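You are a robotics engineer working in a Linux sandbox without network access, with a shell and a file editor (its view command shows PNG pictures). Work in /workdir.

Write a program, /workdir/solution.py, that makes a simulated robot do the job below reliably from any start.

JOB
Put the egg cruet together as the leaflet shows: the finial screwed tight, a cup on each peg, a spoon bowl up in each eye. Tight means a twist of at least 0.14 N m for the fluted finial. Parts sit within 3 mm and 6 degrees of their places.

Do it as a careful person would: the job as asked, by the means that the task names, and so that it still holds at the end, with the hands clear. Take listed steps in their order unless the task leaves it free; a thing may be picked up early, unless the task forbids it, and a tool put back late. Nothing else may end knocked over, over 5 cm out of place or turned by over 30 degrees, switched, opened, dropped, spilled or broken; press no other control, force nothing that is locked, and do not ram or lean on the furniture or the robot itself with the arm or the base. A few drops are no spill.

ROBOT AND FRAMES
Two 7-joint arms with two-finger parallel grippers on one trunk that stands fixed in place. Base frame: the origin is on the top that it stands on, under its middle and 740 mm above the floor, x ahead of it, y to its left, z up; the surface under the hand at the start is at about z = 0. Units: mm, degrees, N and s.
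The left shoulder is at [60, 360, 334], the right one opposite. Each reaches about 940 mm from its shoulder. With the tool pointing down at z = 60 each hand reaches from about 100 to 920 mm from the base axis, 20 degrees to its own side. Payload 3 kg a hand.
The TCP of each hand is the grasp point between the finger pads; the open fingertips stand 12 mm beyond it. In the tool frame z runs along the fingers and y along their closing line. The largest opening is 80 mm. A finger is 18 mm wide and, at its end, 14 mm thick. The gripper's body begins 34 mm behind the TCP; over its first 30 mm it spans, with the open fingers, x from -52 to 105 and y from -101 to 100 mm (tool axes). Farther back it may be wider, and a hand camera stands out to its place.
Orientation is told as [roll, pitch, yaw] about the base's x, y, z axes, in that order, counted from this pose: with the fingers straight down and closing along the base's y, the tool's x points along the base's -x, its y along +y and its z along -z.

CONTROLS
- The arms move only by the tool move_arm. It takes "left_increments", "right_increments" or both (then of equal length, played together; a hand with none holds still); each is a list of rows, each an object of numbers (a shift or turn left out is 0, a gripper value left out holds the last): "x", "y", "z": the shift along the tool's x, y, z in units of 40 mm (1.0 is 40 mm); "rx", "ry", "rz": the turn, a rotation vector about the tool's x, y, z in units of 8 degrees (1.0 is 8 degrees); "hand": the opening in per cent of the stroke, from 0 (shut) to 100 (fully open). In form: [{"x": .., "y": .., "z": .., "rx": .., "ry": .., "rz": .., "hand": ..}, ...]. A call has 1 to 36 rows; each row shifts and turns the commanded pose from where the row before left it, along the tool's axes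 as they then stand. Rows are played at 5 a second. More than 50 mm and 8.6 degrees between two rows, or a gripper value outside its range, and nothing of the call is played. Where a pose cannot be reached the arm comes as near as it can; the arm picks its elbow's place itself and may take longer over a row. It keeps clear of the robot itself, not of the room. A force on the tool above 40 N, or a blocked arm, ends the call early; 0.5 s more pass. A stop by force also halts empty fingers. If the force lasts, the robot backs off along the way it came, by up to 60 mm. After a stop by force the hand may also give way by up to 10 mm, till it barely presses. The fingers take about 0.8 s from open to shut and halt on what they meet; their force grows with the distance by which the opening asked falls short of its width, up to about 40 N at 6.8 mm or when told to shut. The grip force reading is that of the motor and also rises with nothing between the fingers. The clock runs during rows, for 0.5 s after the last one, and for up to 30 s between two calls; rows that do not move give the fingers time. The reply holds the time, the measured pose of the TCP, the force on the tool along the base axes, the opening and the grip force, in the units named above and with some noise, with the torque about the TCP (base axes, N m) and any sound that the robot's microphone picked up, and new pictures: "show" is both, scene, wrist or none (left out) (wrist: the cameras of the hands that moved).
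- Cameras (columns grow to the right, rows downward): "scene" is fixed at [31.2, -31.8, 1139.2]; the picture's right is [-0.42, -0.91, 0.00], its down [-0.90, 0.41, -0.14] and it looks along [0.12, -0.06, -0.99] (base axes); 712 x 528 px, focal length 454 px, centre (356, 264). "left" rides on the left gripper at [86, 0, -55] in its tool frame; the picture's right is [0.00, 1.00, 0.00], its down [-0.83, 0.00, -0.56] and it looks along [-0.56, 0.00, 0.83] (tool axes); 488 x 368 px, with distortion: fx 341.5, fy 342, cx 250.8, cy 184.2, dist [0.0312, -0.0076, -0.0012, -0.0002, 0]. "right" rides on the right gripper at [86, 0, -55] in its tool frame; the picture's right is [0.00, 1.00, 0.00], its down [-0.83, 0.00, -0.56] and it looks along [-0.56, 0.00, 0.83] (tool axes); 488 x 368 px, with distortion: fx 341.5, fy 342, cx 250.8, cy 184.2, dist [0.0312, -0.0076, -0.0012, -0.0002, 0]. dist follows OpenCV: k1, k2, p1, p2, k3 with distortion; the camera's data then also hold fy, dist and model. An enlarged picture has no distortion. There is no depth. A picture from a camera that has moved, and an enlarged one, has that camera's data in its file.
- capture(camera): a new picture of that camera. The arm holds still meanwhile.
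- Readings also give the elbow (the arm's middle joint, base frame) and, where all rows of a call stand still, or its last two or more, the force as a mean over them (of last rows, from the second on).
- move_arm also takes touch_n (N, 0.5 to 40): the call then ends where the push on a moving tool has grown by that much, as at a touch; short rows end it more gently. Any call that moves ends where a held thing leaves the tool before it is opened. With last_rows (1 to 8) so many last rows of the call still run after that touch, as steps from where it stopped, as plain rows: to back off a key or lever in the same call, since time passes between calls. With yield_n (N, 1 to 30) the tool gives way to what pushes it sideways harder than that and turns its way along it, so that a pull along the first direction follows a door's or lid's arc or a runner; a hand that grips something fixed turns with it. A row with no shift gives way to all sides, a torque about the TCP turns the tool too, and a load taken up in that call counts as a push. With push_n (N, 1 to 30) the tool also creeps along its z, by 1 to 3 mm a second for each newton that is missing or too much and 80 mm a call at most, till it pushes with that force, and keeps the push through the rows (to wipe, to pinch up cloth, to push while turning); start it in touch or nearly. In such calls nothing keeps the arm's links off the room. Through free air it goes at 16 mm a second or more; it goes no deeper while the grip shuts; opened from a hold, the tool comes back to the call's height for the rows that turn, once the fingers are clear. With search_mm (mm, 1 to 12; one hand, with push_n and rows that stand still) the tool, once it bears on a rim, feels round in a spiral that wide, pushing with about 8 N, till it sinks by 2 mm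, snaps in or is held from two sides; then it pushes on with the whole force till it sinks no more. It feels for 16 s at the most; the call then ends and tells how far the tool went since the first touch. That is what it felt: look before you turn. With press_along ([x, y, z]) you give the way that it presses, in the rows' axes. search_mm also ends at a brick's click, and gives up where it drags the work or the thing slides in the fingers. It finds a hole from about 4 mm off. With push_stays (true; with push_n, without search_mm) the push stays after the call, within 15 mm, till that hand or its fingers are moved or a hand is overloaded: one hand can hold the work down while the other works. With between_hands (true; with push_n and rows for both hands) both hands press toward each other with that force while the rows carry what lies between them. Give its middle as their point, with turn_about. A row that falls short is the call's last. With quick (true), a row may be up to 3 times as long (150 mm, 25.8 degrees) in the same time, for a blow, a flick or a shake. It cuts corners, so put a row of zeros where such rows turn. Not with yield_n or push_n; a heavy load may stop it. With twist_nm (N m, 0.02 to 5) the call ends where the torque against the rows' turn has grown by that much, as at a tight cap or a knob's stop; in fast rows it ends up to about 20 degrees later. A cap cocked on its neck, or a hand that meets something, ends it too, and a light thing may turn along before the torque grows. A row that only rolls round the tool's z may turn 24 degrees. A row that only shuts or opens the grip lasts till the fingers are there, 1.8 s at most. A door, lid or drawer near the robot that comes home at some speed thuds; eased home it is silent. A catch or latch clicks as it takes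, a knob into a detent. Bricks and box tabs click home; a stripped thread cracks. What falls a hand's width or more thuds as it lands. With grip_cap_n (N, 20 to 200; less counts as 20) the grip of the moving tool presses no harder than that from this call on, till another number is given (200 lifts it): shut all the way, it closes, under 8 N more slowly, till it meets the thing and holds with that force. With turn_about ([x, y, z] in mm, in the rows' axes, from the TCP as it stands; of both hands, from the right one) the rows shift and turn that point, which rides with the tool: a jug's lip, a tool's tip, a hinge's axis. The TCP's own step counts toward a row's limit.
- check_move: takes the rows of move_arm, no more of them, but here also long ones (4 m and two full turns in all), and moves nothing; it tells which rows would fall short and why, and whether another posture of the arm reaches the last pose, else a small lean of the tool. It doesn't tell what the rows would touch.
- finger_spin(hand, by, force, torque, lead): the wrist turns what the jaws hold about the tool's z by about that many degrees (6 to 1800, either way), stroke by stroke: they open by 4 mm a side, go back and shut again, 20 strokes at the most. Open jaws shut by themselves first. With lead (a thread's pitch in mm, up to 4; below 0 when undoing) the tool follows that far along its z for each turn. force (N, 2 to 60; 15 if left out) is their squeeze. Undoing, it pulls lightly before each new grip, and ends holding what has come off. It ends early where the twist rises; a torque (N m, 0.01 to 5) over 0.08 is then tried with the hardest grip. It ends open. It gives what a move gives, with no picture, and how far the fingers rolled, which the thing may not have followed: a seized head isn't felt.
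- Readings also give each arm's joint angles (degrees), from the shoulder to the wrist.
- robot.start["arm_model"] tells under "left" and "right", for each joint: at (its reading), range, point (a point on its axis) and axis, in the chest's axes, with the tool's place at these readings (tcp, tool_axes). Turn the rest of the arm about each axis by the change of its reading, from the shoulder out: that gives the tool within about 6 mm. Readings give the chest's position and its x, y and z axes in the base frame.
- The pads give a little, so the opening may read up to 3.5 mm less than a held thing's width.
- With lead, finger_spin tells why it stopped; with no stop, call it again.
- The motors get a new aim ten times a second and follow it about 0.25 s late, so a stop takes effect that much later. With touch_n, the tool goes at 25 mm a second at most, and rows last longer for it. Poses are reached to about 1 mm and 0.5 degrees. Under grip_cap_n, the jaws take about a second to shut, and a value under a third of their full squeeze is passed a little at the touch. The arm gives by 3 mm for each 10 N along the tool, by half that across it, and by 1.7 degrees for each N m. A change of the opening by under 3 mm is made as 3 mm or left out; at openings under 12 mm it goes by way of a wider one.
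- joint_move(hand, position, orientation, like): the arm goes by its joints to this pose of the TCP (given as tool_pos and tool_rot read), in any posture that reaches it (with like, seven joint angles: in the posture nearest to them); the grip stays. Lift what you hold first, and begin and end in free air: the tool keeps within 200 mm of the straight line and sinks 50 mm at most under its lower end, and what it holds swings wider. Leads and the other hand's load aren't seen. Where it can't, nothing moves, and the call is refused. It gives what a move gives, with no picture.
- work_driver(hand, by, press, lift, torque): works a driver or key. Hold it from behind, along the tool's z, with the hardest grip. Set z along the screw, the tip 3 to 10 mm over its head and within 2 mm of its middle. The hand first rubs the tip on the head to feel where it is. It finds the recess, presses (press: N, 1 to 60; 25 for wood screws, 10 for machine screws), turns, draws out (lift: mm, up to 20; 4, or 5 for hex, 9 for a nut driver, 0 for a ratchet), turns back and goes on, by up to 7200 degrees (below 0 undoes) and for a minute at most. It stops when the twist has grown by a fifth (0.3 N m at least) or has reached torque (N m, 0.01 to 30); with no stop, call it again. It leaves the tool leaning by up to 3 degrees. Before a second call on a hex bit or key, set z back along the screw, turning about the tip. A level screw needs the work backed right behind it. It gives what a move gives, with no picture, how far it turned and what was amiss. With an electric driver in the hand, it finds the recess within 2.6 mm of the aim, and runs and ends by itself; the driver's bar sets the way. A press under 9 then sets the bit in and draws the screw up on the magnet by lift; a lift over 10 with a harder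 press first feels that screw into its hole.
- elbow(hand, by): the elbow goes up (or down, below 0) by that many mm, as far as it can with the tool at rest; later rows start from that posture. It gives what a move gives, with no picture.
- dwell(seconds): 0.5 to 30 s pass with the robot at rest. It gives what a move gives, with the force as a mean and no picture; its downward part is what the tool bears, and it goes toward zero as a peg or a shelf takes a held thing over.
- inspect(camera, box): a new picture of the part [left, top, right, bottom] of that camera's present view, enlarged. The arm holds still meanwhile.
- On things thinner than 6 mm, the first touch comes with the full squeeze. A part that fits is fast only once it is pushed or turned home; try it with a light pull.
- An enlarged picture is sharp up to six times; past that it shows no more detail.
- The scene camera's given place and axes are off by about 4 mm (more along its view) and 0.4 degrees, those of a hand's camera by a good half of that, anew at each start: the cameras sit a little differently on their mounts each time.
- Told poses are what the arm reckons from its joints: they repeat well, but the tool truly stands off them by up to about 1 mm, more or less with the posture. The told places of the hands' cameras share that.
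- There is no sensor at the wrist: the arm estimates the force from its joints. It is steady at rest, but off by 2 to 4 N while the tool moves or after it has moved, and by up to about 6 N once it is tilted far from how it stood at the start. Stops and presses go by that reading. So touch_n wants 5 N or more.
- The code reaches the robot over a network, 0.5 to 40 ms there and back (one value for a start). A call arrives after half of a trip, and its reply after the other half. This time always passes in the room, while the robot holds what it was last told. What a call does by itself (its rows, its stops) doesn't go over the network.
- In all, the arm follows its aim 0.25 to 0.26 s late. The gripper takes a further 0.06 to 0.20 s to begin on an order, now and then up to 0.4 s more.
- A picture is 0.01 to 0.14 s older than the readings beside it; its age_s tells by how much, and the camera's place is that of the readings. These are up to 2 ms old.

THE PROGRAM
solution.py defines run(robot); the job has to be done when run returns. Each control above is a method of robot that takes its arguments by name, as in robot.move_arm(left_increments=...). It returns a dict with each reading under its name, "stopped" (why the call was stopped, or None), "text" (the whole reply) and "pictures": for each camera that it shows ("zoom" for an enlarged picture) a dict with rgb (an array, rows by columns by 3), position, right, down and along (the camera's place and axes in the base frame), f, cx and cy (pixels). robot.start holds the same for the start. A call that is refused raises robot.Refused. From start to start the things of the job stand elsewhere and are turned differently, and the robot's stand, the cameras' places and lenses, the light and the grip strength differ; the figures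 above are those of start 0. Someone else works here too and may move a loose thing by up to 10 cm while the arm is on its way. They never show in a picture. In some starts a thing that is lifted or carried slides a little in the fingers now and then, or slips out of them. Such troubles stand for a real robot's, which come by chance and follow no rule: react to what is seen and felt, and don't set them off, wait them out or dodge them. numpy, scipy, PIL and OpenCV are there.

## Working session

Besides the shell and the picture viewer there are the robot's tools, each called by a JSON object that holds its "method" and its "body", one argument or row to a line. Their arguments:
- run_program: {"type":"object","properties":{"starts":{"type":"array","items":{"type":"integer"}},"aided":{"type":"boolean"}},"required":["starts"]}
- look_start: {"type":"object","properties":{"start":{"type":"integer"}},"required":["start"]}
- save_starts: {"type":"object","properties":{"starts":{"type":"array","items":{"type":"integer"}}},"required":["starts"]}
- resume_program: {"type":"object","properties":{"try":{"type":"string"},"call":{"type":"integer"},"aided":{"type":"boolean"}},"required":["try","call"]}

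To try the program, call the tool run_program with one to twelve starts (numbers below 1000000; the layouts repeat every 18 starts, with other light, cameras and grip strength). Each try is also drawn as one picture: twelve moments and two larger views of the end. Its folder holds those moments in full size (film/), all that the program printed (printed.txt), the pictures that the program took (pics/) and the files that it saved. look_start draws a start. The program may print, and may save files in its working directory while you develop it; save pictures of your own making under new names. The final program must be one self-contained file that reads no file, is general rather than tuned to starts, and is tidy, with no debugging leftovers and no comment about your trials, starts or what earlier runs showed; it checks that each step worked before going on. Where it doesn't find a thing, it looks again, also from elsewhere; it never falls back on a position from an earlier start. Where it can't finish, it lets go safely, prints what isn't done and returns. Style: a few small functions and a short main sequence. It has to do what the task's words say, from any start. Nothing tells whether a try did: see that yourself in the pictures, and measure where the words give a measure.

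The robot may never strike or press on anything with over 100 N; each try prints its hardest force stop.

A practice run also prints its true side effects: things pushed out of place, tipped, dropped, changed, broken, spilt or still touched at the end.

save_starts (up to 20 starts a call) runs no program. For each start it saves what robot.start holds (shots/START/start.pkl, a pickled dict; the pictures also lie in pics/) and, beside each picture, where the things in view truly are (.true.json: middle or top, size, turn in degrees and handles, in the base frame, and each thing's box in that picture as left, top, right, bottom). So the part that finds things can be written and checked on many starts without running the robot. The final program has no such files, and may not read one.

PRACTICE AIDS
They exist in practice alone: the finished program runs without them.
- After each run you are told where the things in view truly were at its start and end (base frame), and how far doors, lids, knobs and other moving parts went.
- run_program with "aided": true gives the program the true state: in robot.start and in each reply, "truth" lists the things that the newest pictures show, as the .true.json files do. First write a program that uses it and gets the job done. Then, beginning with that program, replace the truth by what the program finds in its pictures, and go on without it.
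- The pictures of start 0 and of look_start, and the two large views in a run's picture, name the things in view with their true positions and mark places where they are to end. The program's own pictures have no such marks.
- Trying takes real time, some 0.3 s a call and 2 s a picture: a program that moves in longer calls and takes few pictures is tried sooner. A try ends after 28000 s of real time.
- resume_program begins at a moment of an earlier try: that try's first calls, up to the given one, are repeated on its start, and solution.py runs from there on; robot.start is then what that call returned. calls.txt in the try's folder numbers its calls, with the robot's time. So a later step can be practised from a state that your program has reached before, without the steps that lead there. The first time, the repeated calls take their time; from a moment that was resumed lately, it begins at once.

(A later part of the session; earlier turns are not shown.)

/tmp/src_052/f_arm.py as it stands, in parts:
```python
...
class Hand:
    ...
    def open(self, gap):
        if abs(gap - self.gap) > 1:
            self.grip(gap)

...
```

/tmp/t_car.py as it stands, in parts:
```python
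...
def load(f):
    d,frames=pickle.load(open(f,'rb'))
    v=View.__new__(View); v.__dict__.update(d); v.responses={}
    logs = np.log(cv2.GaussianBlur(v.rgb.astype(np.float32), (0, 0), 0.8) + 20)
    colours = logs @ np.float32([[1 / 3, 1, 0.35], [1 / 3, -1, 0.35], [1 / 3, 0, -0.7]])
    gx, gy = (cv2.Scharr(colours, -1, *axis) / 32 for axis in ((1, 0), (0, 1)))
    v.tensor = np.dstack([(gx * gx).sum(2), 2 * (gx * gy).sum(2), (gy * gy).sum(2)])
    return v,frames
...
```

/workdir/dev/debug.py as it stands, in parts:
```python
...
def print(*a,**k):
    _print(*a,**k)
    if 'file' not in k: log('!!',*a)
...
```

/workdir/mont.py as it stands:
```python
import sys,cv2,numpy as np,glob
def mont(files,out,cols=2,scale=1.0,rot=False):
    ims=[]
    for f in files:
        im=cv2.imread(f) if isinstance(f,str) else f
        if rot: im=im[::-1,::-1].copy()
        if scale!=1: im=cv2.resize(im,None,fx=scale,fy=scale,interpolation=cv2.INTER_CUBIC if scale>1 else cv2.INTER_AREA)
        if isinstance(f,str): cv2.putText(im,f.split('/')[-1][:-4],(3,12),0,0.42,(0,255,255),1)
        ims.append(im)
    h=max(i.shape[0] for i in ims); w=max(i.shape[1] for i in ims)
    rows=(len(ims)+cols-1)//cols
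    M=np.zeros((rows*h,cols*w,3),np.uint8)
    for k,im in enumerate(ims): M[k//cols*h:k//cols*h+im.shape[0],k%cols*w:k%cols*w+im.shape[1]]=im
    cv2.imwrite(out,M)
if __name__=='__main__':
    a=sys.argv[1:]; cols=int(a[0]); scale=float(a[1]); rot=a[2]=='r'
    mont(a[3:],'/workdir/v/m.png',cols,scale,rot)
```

```bash
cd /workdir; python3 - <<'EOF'
import cv2,glob
from mont import mont
f=sorted(glob.glob('runs/052_start261/film/*.png')); print(f)
im=cv2.imread(f[-1]); print(im.shape)
import os
pics=sorted(glob.glob('runs/052_start261/pics/*.png'),key=lambda p:int(os.path.basename(p).split('_')[0]))
mont(pics[-36:],'v/m.png',6,0.5,True)
EOF
```

```text
['runs/052_start261/film/00_0s.png', 'runs/052_start261/film/01_38s.png', 'runs/052_start261/film/02_79s.png', 'runs/052_start261/film/03_148s.png', 'runs/052_start261/film/04_214s.png', 'runs/052_start261/film/05_298s.png', 'runs/052_start261/film/06_423s.png', 'runs/052_start261/film/07_646s.png', 'runs/052_start261/film/08_908s.png', 'runs/052_start261/film/09_1125s.png', 'runs/052_start261/film/10_1322s.png', 'runs/052_start261/film/11_1509s.png']
(400, 640, 3)
```

View /workdir/runs/052_start261/film.png

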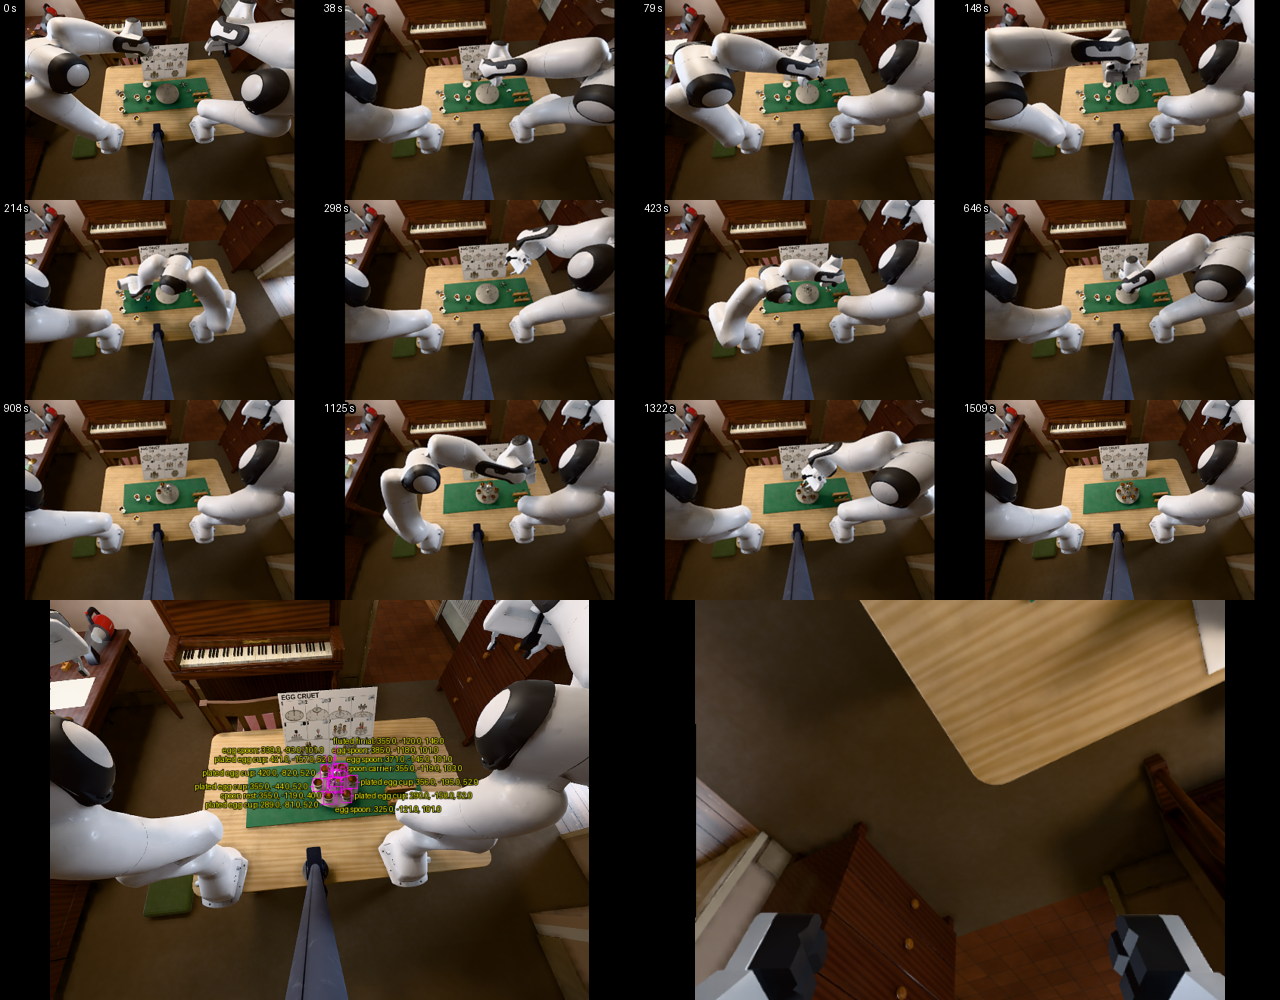

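View /workdir/v/m.png

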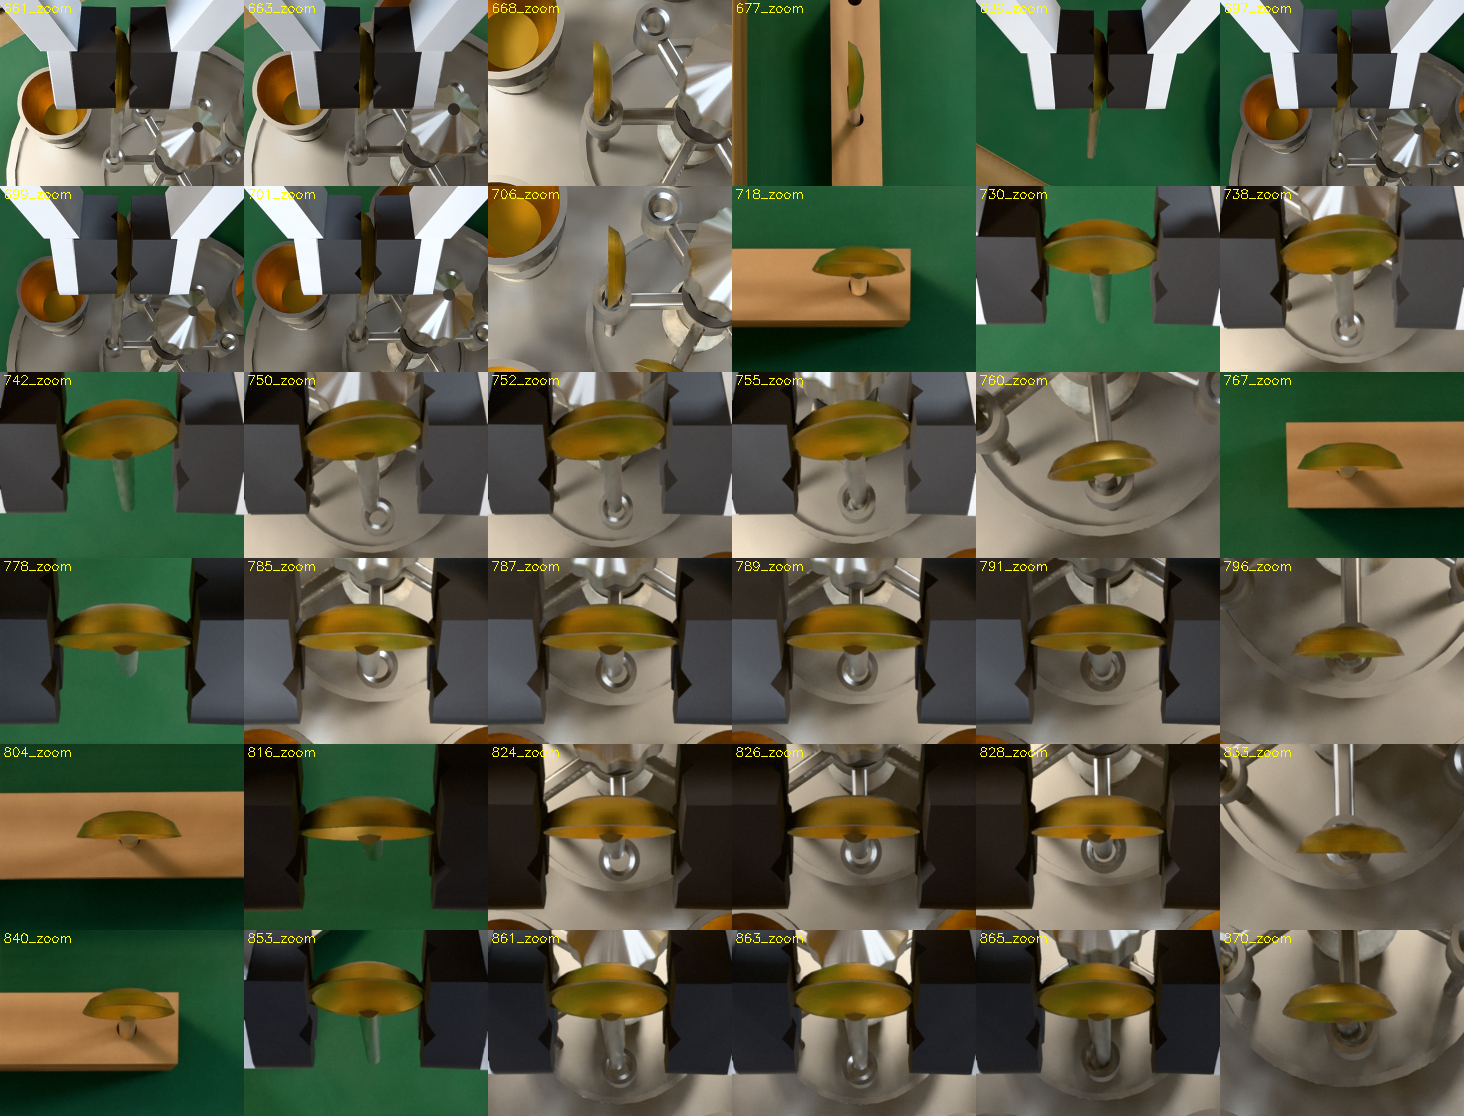

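View /workdir/runs/052_start237/film.png

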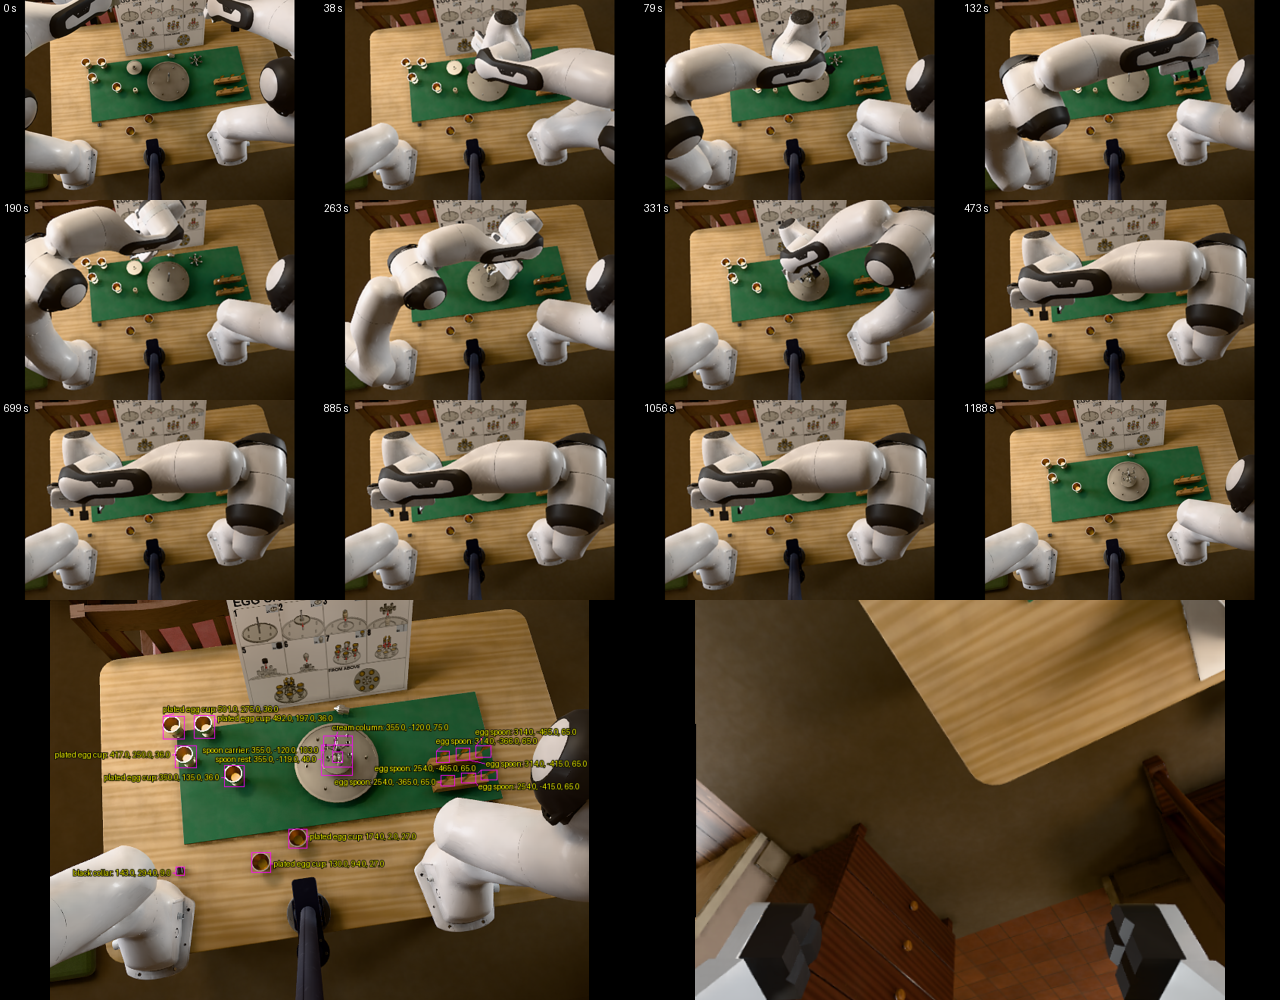

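View /workdir/runs/052_start240/film.png

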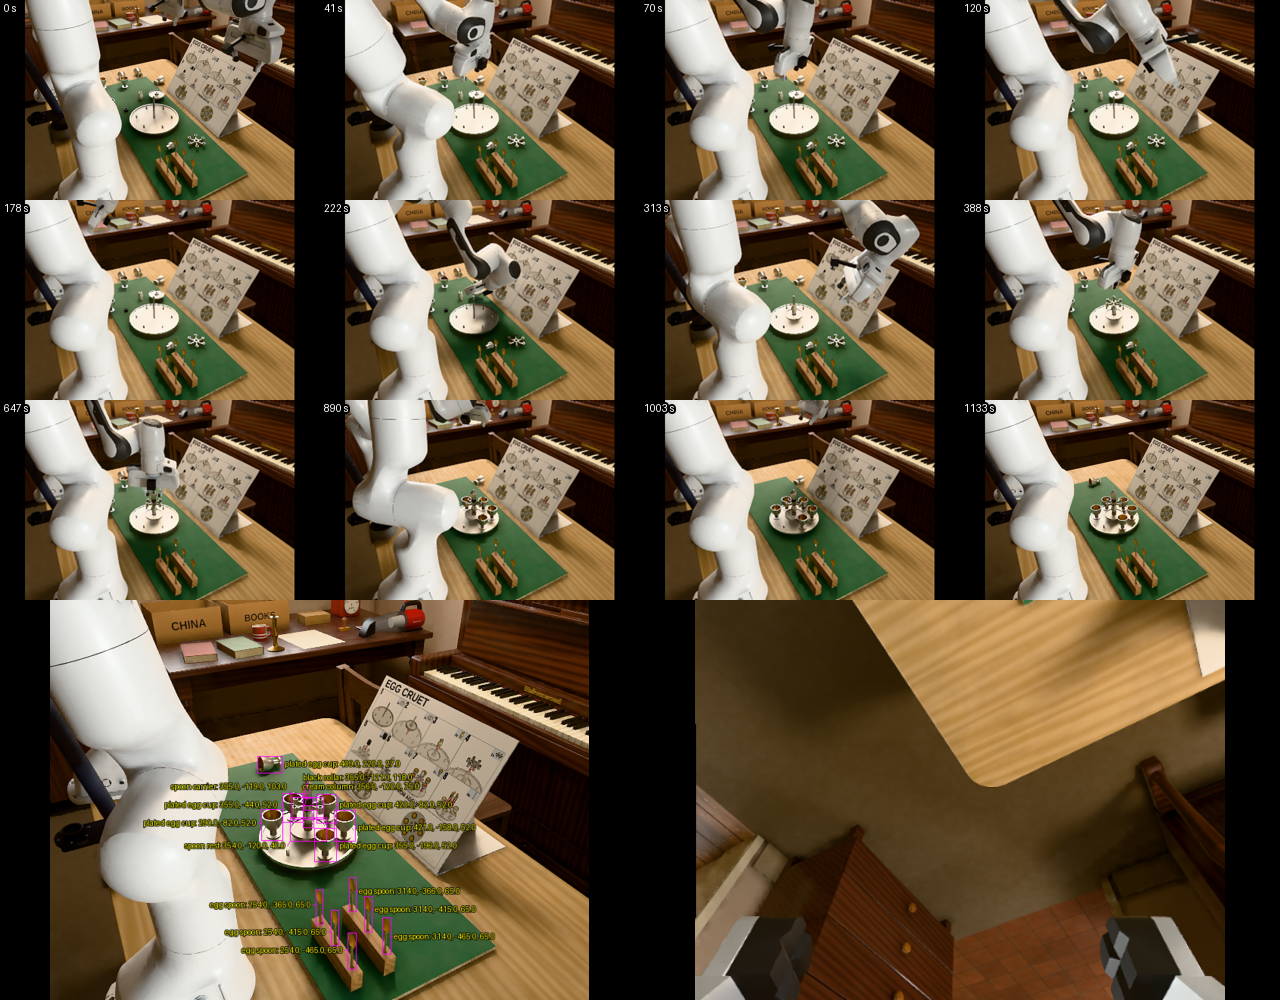

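```bash
cd /workdir && cat src/h_plan.py
```

```text
# ---------------------------------------------------------------- planning grasps and ways

class Grip:
    """A way to hold a part: the frames between the pads, its width there, and the hand's tilts by preference.

    Where the part may skew in this grip, play gives the spans and the slack within which to look for it."""

    def __init__(self, frames, width, slack, tilts, lowest=0.0, release=3.2, play=None):
        self.frames, self.tilts, self.lowest, self.play = frames, tilts, lowest, play
        self.width, self.open, self.released = width, width + 2 * slack, width + 2 * release


TILTS = (45, 38, 52, 30, 15, 0, -15, -30, -38, -45, -52, 60, -60, 70, 80, -70)
STEEP_TILTS = (90, -90, 105, -105, 120, -120, 135, -135)
SKEWS = np.array([0, 10, -10, 20, -20])
GRIPS = {"rest": [Grip([shift(z=26)], 18.6, 6, (47, 52, 42), DISH_FLOOR)],
         "column": [Grip([shift(z=22)], 22, 9, (52, 45, 60, 38, 70, 80))],
         "carrier": [Grip([shift(z=9) @ turn("z", 30)], 71, 4.5, TILTS, release=4.5,
                          play=((5, 0, 5, 5, 10, 8), (3, 0.3, 3, 3, 4, 5)))],
         "collar": [Grip([shift(z=8)], 18.6, 9, TILTS)],
         "finial": [Grip([shift(z=21)], 25, 9, TILTS)],
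         "cup": [Grip([shift(z=49)], 43, 8, TILTS)],
         "spoon": [Grip([shift(1, 0, 102) @ turn("z", side) for side in (90, 270)], 4.7, 9, (15, 30, 0, -15, -30),
                        play=((3, 0, 2, 6, 9, 0), (3, 0.7, 2, 5, 7, 0.5))),
                   Grip([shift(z=98) @ turn("z", side) for side in (0, 180)], 19.4, 6, TILTS[:8],
                        play=((3, 0, 2, 6, 9, 10), (3, 0.7, 2, 5, 7, 7)))]}
FOOT_GRIP = Grip([shift(z=1)], 32, 7, (125, -125, 132, -132, 118, -118, 140, -140, 105, -105))
RIM_GRIP = Grip([shift(z=21) @ turn("x", side) @ shift(z=31) for side in (90, -90)], 8, 9, (0,))
SPINS = {"carrier": range(0, 360, 60), "spoon": (0,)}
REVERSIBLE = ("column", "carrier", "collar")


def all_grips(thing):
    """For just moving a part: its usual grips with any tilt, and one across the ends of a part that lies."""
    if thing.overturned:
        return [FOOT_GRIP] + [RIM_GRIP] * (thing.kind == "rest")
    grips = [Grip(grip.frames, grip.width, (grip.open - grip.width) / 2, TILTS + STEEP_TILTS, grip.lowest,
                  play=grip.play) for grip in GRIPS[thing.kind]]
    if thing.lies and thing.shape.height < 60:
        to_rim = shift(z=12.5 * (thing.kind == "cup"))
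        ends = [shift(z=thing.shape.height / 2) @ turn("x", side) @ to_rim for side in (90, -90)]
        grips.append(Grip(ends, thing.shape.height, 7, (0,)))
    return grips


class Stop:
    """A pose of the tool with its joint angles and its cost."""

    def __init__(self, tool=None, angles=None, cost=np.inf):
        self.tool, self.angles, self.cost = tool, angles, cost


def above(hand, stop, height):
    tool = raised(stop.tool, height)
    return Stop(tool, hand.chain.follow(stop.angles, tool[None], 20, 1.0)[0][0])


def stop_at(hand, tool):
    (angles,), (cost,) = hand.chain.postures(tool[None])
    return Stop(tool, angles, cost)


def crowding(gap):
    return max(12 - gap, 0) ** 2 / 25 if gap > 1 else np.inf


def best_stop(hand, space, tools, gap, extra=0.0, heights=(0, 15, 35, 60, 100, 150), bound=np.inf):
    """Of these poses, each come to from above, the one that leaves the most room and strains the arm least."""
    if bound <= 0 or not len(tools):
        return Stop()
    tools = np.array(tools)
    angles, costs = hand.chain.postures(tools)
    costs, best = costs + extra, Stop(cost=bound)
    for refused in hand.refused:
        costs += 8 * np.exp(-np.square((tools - refused)[:, :3] @ [0, 0, -200, 1] / 60).sum(1))
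        costs[np.abs(tools - refused).max((1, 2)) < 0.1] = np.inf
    for index in np.argsort(costs):
        if costs[index] >= best.cost:
            break
        cost = costs[index]
        for height in heights:
            if cost < best.cost:
                cost = max(cost, costs[index] + crowding(space.round_hand(raised(tools[index], height), gap)))
        if cost < best.cost:
            cost += crowding(space.round_arm(hand.chain, angles[index]) / 3)
            cost += 2 * crowding(hand.round_robot(tools[index], angles[index]) / 4)
        if cost < best.cost:
            best = Stop(tools[index], angles[index], cost)
    return best if best.tool is not None else Stop()


def alike(kind, frames):
    """The frames with every turn that leaves a part of this kind as it was."""
    return [frame @ turn("z", spin) for frame in frames for spin in SPINS.get(kind, range(0, 360, 15))]


def grasps(thing, grip, tilt):
    """For each way to hold the thing with this tilt: its frame in the tool's, and the tool's poses that give that.

    A thing that lies may be come to askew; the closing fingers turn it straight.
    """
    tips, flipped = np.array([(-9, 0, 12), (9, 0, 12)]), shift(z=thing.shape.height) @ turn("x", 180)
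    for end, middle in product([np.eye(4), flipped][:1 + (thing.kind in REVERSIBLE)], grip.frames):
        grasp = middle @ turn("y", tilt) @ DOWN @ shift(z=-3)
        frames = [frame for frame in alike(thing.kind, [thing.frame @ end])
                  if abs((frame @ grasp)[2, 1]) < (0.7 if grip is RIM_GRIP else 0.15) and (frame @ grasp)[2, 2] < -0.45]
        if frames and not thing.lies:
            grasp = raised(grasp, max(0, grip.lowest + 1.5 - apply(grasp, tips)[:, 2].min()))
            yield inverse(grasp), [frame @ grasp for frame in frames]
        for frame in frames * thing.lies:
            lowest = max((frame @ middle)[2, 3] - 7.5, apply(frame, thing.shape.hull)[:, 2].min() + 0.9)
            tool = raised(frame @ grasp, lowest - apply(frame @ grasp, tips)[:, 2].min())
            yield inverse(tool) @ frame, [pose(tool[:3, 3], (turn("z", skew) @ tool)[:3, :3]) for skew in SKEWS]


class Plan:
    """Which hand takes a thing how, and where it lets go."""

    def __init__(self, thing=None, hand=None, grip=None, hold=None, pick=None, place=None, cost=np.inf):
        self.thing, self.hand, self.grip, self.hold = thing, hand, grip, hold
        self.pick, self.place, self.cost = pick, place, cost


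def plan_place(space, hand, kind, grip, hold, goals, bound=np.inf):
    tools = np.array(alike(kind, goals)) @ inverse(hold)
    tools = tools[(tools[:, 2, 2] < 0.1) & (np.abs(tools[:, 2, 1]) < 0.35)]
    return best_stop(hand, space, tools, grip.released, bound=bound)


def plan_transfer(scene, hands, thing, goals, bound=np.inf, grips=None):
    """The cheapest way, if any, to take the thing and let go of it at one of the goals."""
    before, after, best = scene.space(), scene.space(without=thing), Plan(cost=bound)
    skew_costs = np.abs(SKEWS) / 3 if thing.lies else 0.0
    for grip in grips or GRIPS[thing.kind]:
        tilts = grip.tilts
        if thing.lies:
            tilts = sorted(tilts, key=lambda tilt: abs(abs(tilt) - 64) + 10 * (tilt < 0))
        for rank, tilt in enumerate(tilts):
            for (hold, tools), hand in product(grasps(thing, grip, tilt), hands):
                cost = 0.15 * rank
                pick = best_stop(hand, before, tools, grip.open, skew_costs, bound=best.cost - cost)
                if pick.cost < np.inf:
                    place = plan_place(after, hand, thing.kind, grip, hold, goals, best.cost - cost - pick.cost)
                    if place.cost < np.inf:
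                        best = Plan(thing, hand, grip, hold, pick, place, cost + pick.cost + place.cost)
    return best


def clearings(scene, thing):
    """The ways for the thing to rest at the roomiest spots on the board, or for a spoon in a free hole of a rack.

    What is overturned is laid on its side; the spoon rest then falls upright by itself.
    """
    if thing.kind == "spoon":
        return scene.free_holes(thing)
    spots = apply(scene.one("board").frame, lattice((100, 340, 0, 0, 0, 0), [20] * 6)[:, :3])
    cloud = scene.space(thing).cloud
    room = cKDTree(cloud[cloud[:, 2] > BOARD_TOP + 1, :2]).query(spots[:, :2])[0]
    tilts = (83,) if thing.overturned else RESTING[thing.kind]
    return [shift(*spot) @ turn("z", yaw) @ resting(thing.kind, tilt) for spot in peaks(spots, room, 70, 3)
            for tilt in tilts for yaw in (range(0, 360, 60) if tilt % 180 else (0,))]


def cost_if(scene, hands, thing, goals, moved, frame, bound=np.inf):
    """What it would cost to take the thing to one of the goals if it, or another thing, stood in that frame."""
    known, moved.frame = moved.frame, frame
    cost = plan_transfer(scene, hands, thing, goals, bound).cost
    moved.frame = known
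    return cost


def viewpoint(space, hand, target, distance, slants=(0, 15, 30), sides=range(0, 360, 30), rolls=range(0, 360, 30)):
    """A stop whose camera looks at the target from that far, slanted from the vertical as little as may be."""
    choices = [(slant, side, roll) for slant in slants for side in (sides if slant else (0,)) for roll in rolls]
    tools = [shift(*target) @ turn("z", side) @ turn("y", slant) @ turn("z", roll - side - 90) @ shift(z=distance)
             @ turn("x", 180) @ inverse(hand.mount) for slant, side, roll in choices]
    extra = np.array([slants.index(slant) + 0.02 * rolls.index(roll) for slant, _, roll in choices])
    return best_stop(hand, space, tools, 100, extra, (0, 60))


def way_up(hand, stop, height, bend):
    """Tool poses and joint angles from over the stop up to the height; above the bend they lead away from the body."""
    low = raised(stop.tool, max(0, min(height, bend, 130) - stop.tool[2, 3]))
    rise = np.array([np.isfinite(bend) * max(0, 300 - low[0, 3]), 0, max(0, height - low[2, 3])])
    tools = np.array([shift(*share * rise) @ low for share in np.linspace(0, 1, 2 + int(rise[0] / 50))])
    return tools, hand.chain.follow(stop.angles, tools, 20, 1.0)[0]


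def room_along(space, hand, tools, angles, gap):
    room = min(min(space.round_hand(tool, gap), space.round_arm(hand.chain, step)) for tool, step in zip(tools, angles))
    return min([room] + [space.round_thing(hand.held.shape, tool @ hand.hold) for tool in tools if hand.held])


def routes(space, hand, end, lowest, gap):
    """Ways up, across by the joints, and down to the end with that opening; the roomy and low ones come first."""
    start, tight = Stop(hand.tool, hand.angles), []
    near_body, cornered = min(start.tool[0, 3], end.tool[0, 3]) < 270, bool(hand.held and start.tool[0, 3] < 180)
    for height, bend in product(np.arange(lowest, 450, 30), [0] * cornered + [np.inf] + [130] * int(near_body)):
        (up, up_angles), (down, down_angles) = (way_up(hand, stop, height, bend) for stop in (start, end))
        ends = np.clip([up_angles[-1], down_angles[-1]], hand.chain.low + 0.12, hand.chain.high - 0.12)
        angles = np.linspace(*ends, 3 + int(np.abs(ends[1] - ends[0]) @ [8, 8, 4, 8, 3, 3, 2]))
        across = hand.chain.forward(angles)[0]
        room = min(room_along(space, hand, [*up[1:-1], *across], [*up_angles[1:-1], *angles], hand.gap),
                   room_along(space, hand, down[1:], down_angles[1:], gap),
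                   *(hand.round_robot(*step) for step in zip(across[1:-1], angles[1:-1])))
        way = [*up[:-1], *across], angles[-1], [*down[-2::-1], end.tool]
        if room >= 18:
            yield way
        elif room >= 5:
            tight.append((room, way))
    yield from (way for _, way in sorted(tight, key=lambda entry: -entry[0]))
```

```bash
cd /workdir && python3 - <<'EOF'
import glob,os,json,itertools
from mont import mont
d='runs/052_start240'
calls=[l.split() for l in open(d+'/calls.txt') if l[:1].isdigit()]
pics=[p for p in sorted(glob.glob(d+'/pics/*.png'),key=lambda p:int(os.path.basename(p).split('_')[0])) if not os.path.basename(p).startswith('000')]
shots=[int(c[0]) for c in calls if c[-1] in('inspect','capture')]
for s,p in list(zip(shots,pics))[-16:]:
    j=json.load(open(p[:-4]+'.json')); print(s,os.path.basename(p),[round(x) for x in j['position']],[round(x,2) for x in j['along']])
print(' '.join('%s:%s%s'%(c[0],c[1],{'move_arm':'m','check_move':'c','inspect':'I','capture':'C','joint_move':'J'}.get(c[-1],c[-1])) for c in calls[-125:]))
mont(pics[-12:],'v/m.png',4,0.75,True)
EOF
sed -n 1,125p src/j_cell.py
```

```text
458 506_right.png [536, 178, 440] [0.0, -0.0, -1.0]
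459 507_zoom.png [536, 178, 440] [0.0, -0.0, -1.0]
466 514_zoom.png [202, 32, 220] [-0.13, -0.13, -0.98]
479 527_zoom.png [299, -100, 206] [0.1, -0.16, -0.98]
486 534_zoom.png [298, -99, 234] [0.1, -0.15, -0.98]
490 539_right.png [534, 178, 440] [0.01, 0.0, -1.0]
491 540_zoom.png [534, 178, 440] [0.01, 0.0, -1.0]
502 551_zoom.png [552, 182, 190] [-0.29, -0.15, -0.94]
510 559_left.png [535, 178, 439] [-0.0, -0.0, -1.0]
521 571_zoom.png [553, 94, 150] [-0.08, 0.57, -0.82]
537 587_right.png [529, 180, 420] [0.0, 0.01, -1.0]
538 588_zoom.png [529, 180, 420] [0.0, 0.01, -1.0]
539 589_zoom.png [528, 180, 420] [0.0, 0.01, -1.0]
543 594_right.png [578, 225, 447] [0.0, 0.01, -1.0]
555 606_zoom.png [584, 233, 221] [-0.24, -0.4, -0.89]
568 619_zoom.png [549, 220, 44] [-0.93, 0.01, -0.36]
454:880.1c 455:887.9m 456:888.9m 457:890.4m 458:890.4C 459:890.4I 460:893.4c 461:900.4m 462:901.5m 463:903.4m 464:903.5c 465:904.8m 466:904.8I 467:906.0m 468:906.8m 469:909.7m 470:911.0m 471:912.3m 472:913.6m 473:915.5m 474:916.8m 475:917.2c 476:920.9m 477:922.4m 478:922.4c 479:922.4I 480:924.0m 481:925.3m 482:927.2m 483:928.4m 484:930.3m 485:931.6m 486:931.6I 487:932.0c 488:936.7m 489:938.2m 490:938.2C 491:938.3I 492:940.1c 493:947.8m 494:952.0m 495:954.0J 496:955.6m 497:955.6c 498:960.0m 499:961.1m 500:963.2m 501:963.2c 502:963.2I 503:964.1m 504:966.2m 505:968.1m 506:969.2m 507:969.4c 508:971.9m 509:973.4m 510:973.4C 511:1003.5c 512:1008.0m 513:1009.5m 514:1009.6c 515:1016.7m 516:1018.3J 517:1019.5m 518:1021.4m 519:1021.4c 520:1022.5m 521:1022.5I 522:1023.8m 523:1024.5m 524:1027.4m 525:1028.8m 526:1030.1m 527:1031.4m 528:1032.7m 529:1032.8c 530:1033.9m 531:1035.4m 532:1037.5m 533:1038.7m 534:1038.9c 535:1044.2m 536:1045.7m 537:1045.7C 538:1045.8I 539:1054.5I 540:1057.3c 541:1059.4m 542:1060.9m 543:1060.9C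 544:1065.9c 545:1073.6m 546:1078.3m 547:1079.9J 548:1081.4m 549:1081.5c 550:1085.4m 551:1086.7m 552:1088.6m 553:1088.6c 554:1089.9m 555:1089.9I 556:1091.5m 557:1092.2m 558:1095.1m 559:1096.4m 560:1097.8m 561:1098.9m 562:1100.2m 563:1100.3c 564:1108.0m 565:1109.8m 566:1111.5m 567:1111.5c 568:1111.5I 569:1114.2m 570:1115.5m 571:1117.4m 572:1118.8m 573:1121.1m 574:1121.2c 575:1128.9m 576:1130.0m 577:1131.8J 578:1133.3m


# ---------------------------------------------------------------- moving about and looking

class Cell:
    """The two hands and the scene that they work in; one hand is parked while the other works."""

    def __init__(self, robot):
        self.robot, self.scene = robot, Scene()
        self.hands = [Hand(robot, side) for side in ("left", "right")]
        self.active, self.surveys = self.hands[1], 0

    def traverse(self, hand, stop, lowest, gap=80):
        """Take the first way to the stop that the arm's own check agrees with; empty fingers arrive with that gap."""
        gap = hand.gap if hand.held else gap
        for across, angles, down in islice(routes(self.scene.space(hand.held), hand, stop, lowest, gap), 10):
            if hand.can_reach(*across, *down):
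                hand.go(*across, rest=0)
                hand.untangle(angles)
                if not hand.held:
                    hand.open(gap)
                back = across[-1:] if apart(hand.aim, across[-1]) > 5 else []
                return hand.go(*back, *down, rest=3)
        raise NoWay(f"no free way for the {hand.side} hand")

    def park(self, hand):
        if apart(hand.tool, hand.parking) > 20:
            self.traverse(hand, stop_at(hand, hand.parking), 380)

    def travel(self, hand, stop, lowest=240, gap=80):
        self.park(self.hands[hand is self.hands[0]])
        self.active = hand
        self.traverse(hand, stop, lowest, gap)

    def approach(self, hand, stop, height, lowest=240, gap=80):
        """Go to that height over the stop; tells whether the arm got there and could go on down."""
        hand.refused.append(stop.tool)
        with suppress(NoWay):
            self.travel(hand, above(hand, stop, height), lowest, gap)
            if not height or hand.can_reach(stop.tool):
                hand.refused.pop()
                return True
        return False

    def open_up(self, hand):
        """Open the empty fingers as far as there is room, for a free view."""
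        space = self.scene.space()
        free = list(takewhile(lambda gap: space.round_hand(hand.tool, gap) > 12, np.linspace(hand.gap, 80, 9)))
        hand.open(max(free, default=hand.gap))

    def go_and_view(self, point, distance, **options):
        """Bring a camera, that of the working hand if it can, to look at the point; gives its hand."""
        for hand in 2 * sorted(self.hands, key=lambda hand: hand is not self.active):
            stop = viewpoint(self.scene.space(), hand, point, distance, **options)
            if stop.cost < 3 and self.approach(hand, stop, 0, 240 if self.scene.one("leaflet") else 380):
                return hand
        raise NoWay("there is no place to look from")

    def find_stand(self):
        """Find the stand and the board that it stands on."""
        for y in (0, -250, 250):
            view, guess = self.go_and_view((350, y, 0), 520, rolls=(0, 180)).look(), shift(350, y, BOARD_TOP)
            fit = locate([view], SHAPES["stand"], guess, guess, (160, 280, 0, 0, 0, 0), (50, 50, 3, 0, 0, 0), 4, 8)
            place = shift(*fit.frame[:2, 3], BOARD_TOP)
            board = locate([view], SHAPES["board"], place, place, (0, 0, 0, 0, 0, 30), (2, 2, 3, 0, 0, 20), 4)
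            if fit.share > 0.35 and board.share > 0.5:
                frame = place @ turn("z", heading(board.frame[:, 0]))
                self.scene.things += [Thing("stand", frame), Thing("board", frame)]
                return
        raise Trouble("the stand was not found")

    def set_up_camera(self, hand):
        """Learn how the hand's camera sits, from views of the stand; gives the stand's frame as this arm sees it."""
        stand, views = self.scene.one("stand").frame, []
        for side, height in ((-100, 285), (0, 185), (100, 235), (-50, 210), (50, 260)):
            side = side * np.sign(hand.chain.shoulder[1]) + heading(stand[:3, 3] - hand.chain.shoulder)
            tool = shift(*stand[:2, 3], height) @ turn("z", side) @ shift(x=-15) @ turn("y", 12) @ DOWN
            self.travel(hand, stop_at(hand, tool), 240 if views else 380)
            views.append(hand.look())
            if len(views) >= 3:
                with suppress(Trouble):
                    hand.mount_error, stand = calibrate(views, stand)
                    return stand
        raise Trouble(f"the {hand.side} camera could not be set up")

    def find_leaflet(self):
        """The leaflet stands behind the board, in the arms' way."""
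        board, views = self.scene.one("board"), []
        guess = board.frame @ shift(BOARD_HALF[0] + 70, 0, -BOARD_TOP)
        for y in (-130, 130, 0, 260, -260):
            views.append(self.go_and_view(apply(guess, (-90, y, 0)), 520, rolls=(180, 0, 150, 210)).look())
            views[-1].block(apply(board.frame, board.shape.hull), 3)
            fit = locate(views, SHAPES["leaflet"], guess, guess, (70, 150, 0, 0, 0, 20), (50, 50, 0, 0, 0.3, 10), 6, 6)
            if len(views) > 1 and fit.share > 0.75 - 0.05 * len(views):
                self.scene.things.append(Thing("leaflet", fit.frame))
                return
        raise Trouble("the leaflet was not found")

    def set_up(self):
        self.scene = Scene()
        self.find_stand()
        frame = np.mean([self.set_up_camera(hand) for hand in self.hands[::-1]], axis=0)
        self.scene.one("stand").frame = self.scene.one("board").frame = frame
        self.scene.things += [Thing("spoon", hole) for hole in self.scene.free_holes()]
        self.find_leaflet()
        for _ in range(2):
            self.survey()

    def survey(self):
        """Look the whole table over; later rounds look from other places, more keenly, and only while parts lack."""
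        offset = np.array([(0, 0), (50, -150), (-50, 110)][self.surveys % 3])
        for place in ((100, -280), (-150, -280), (-150, 60), (-150, 400), (100, 400), (100, 60)):
            if self.scene.lacking():
                with suppress(Trouble):
                    self.look_over(apply(self.scene.one("board").frame, (*place + offset, 0)))
        self.surveys, self.scene.lost = self.surveys + 1, []

    def search(self):
        """Look for the parts that have gone from their places: near there first, then everywhere."""
        places, self.scene.lost = self.scene.lost, []
        for place in places:
            if self.scene.lacking():
                with suppress(Trouble):
                    self.look_over(place)
        if places and self.scene.lacking():
```

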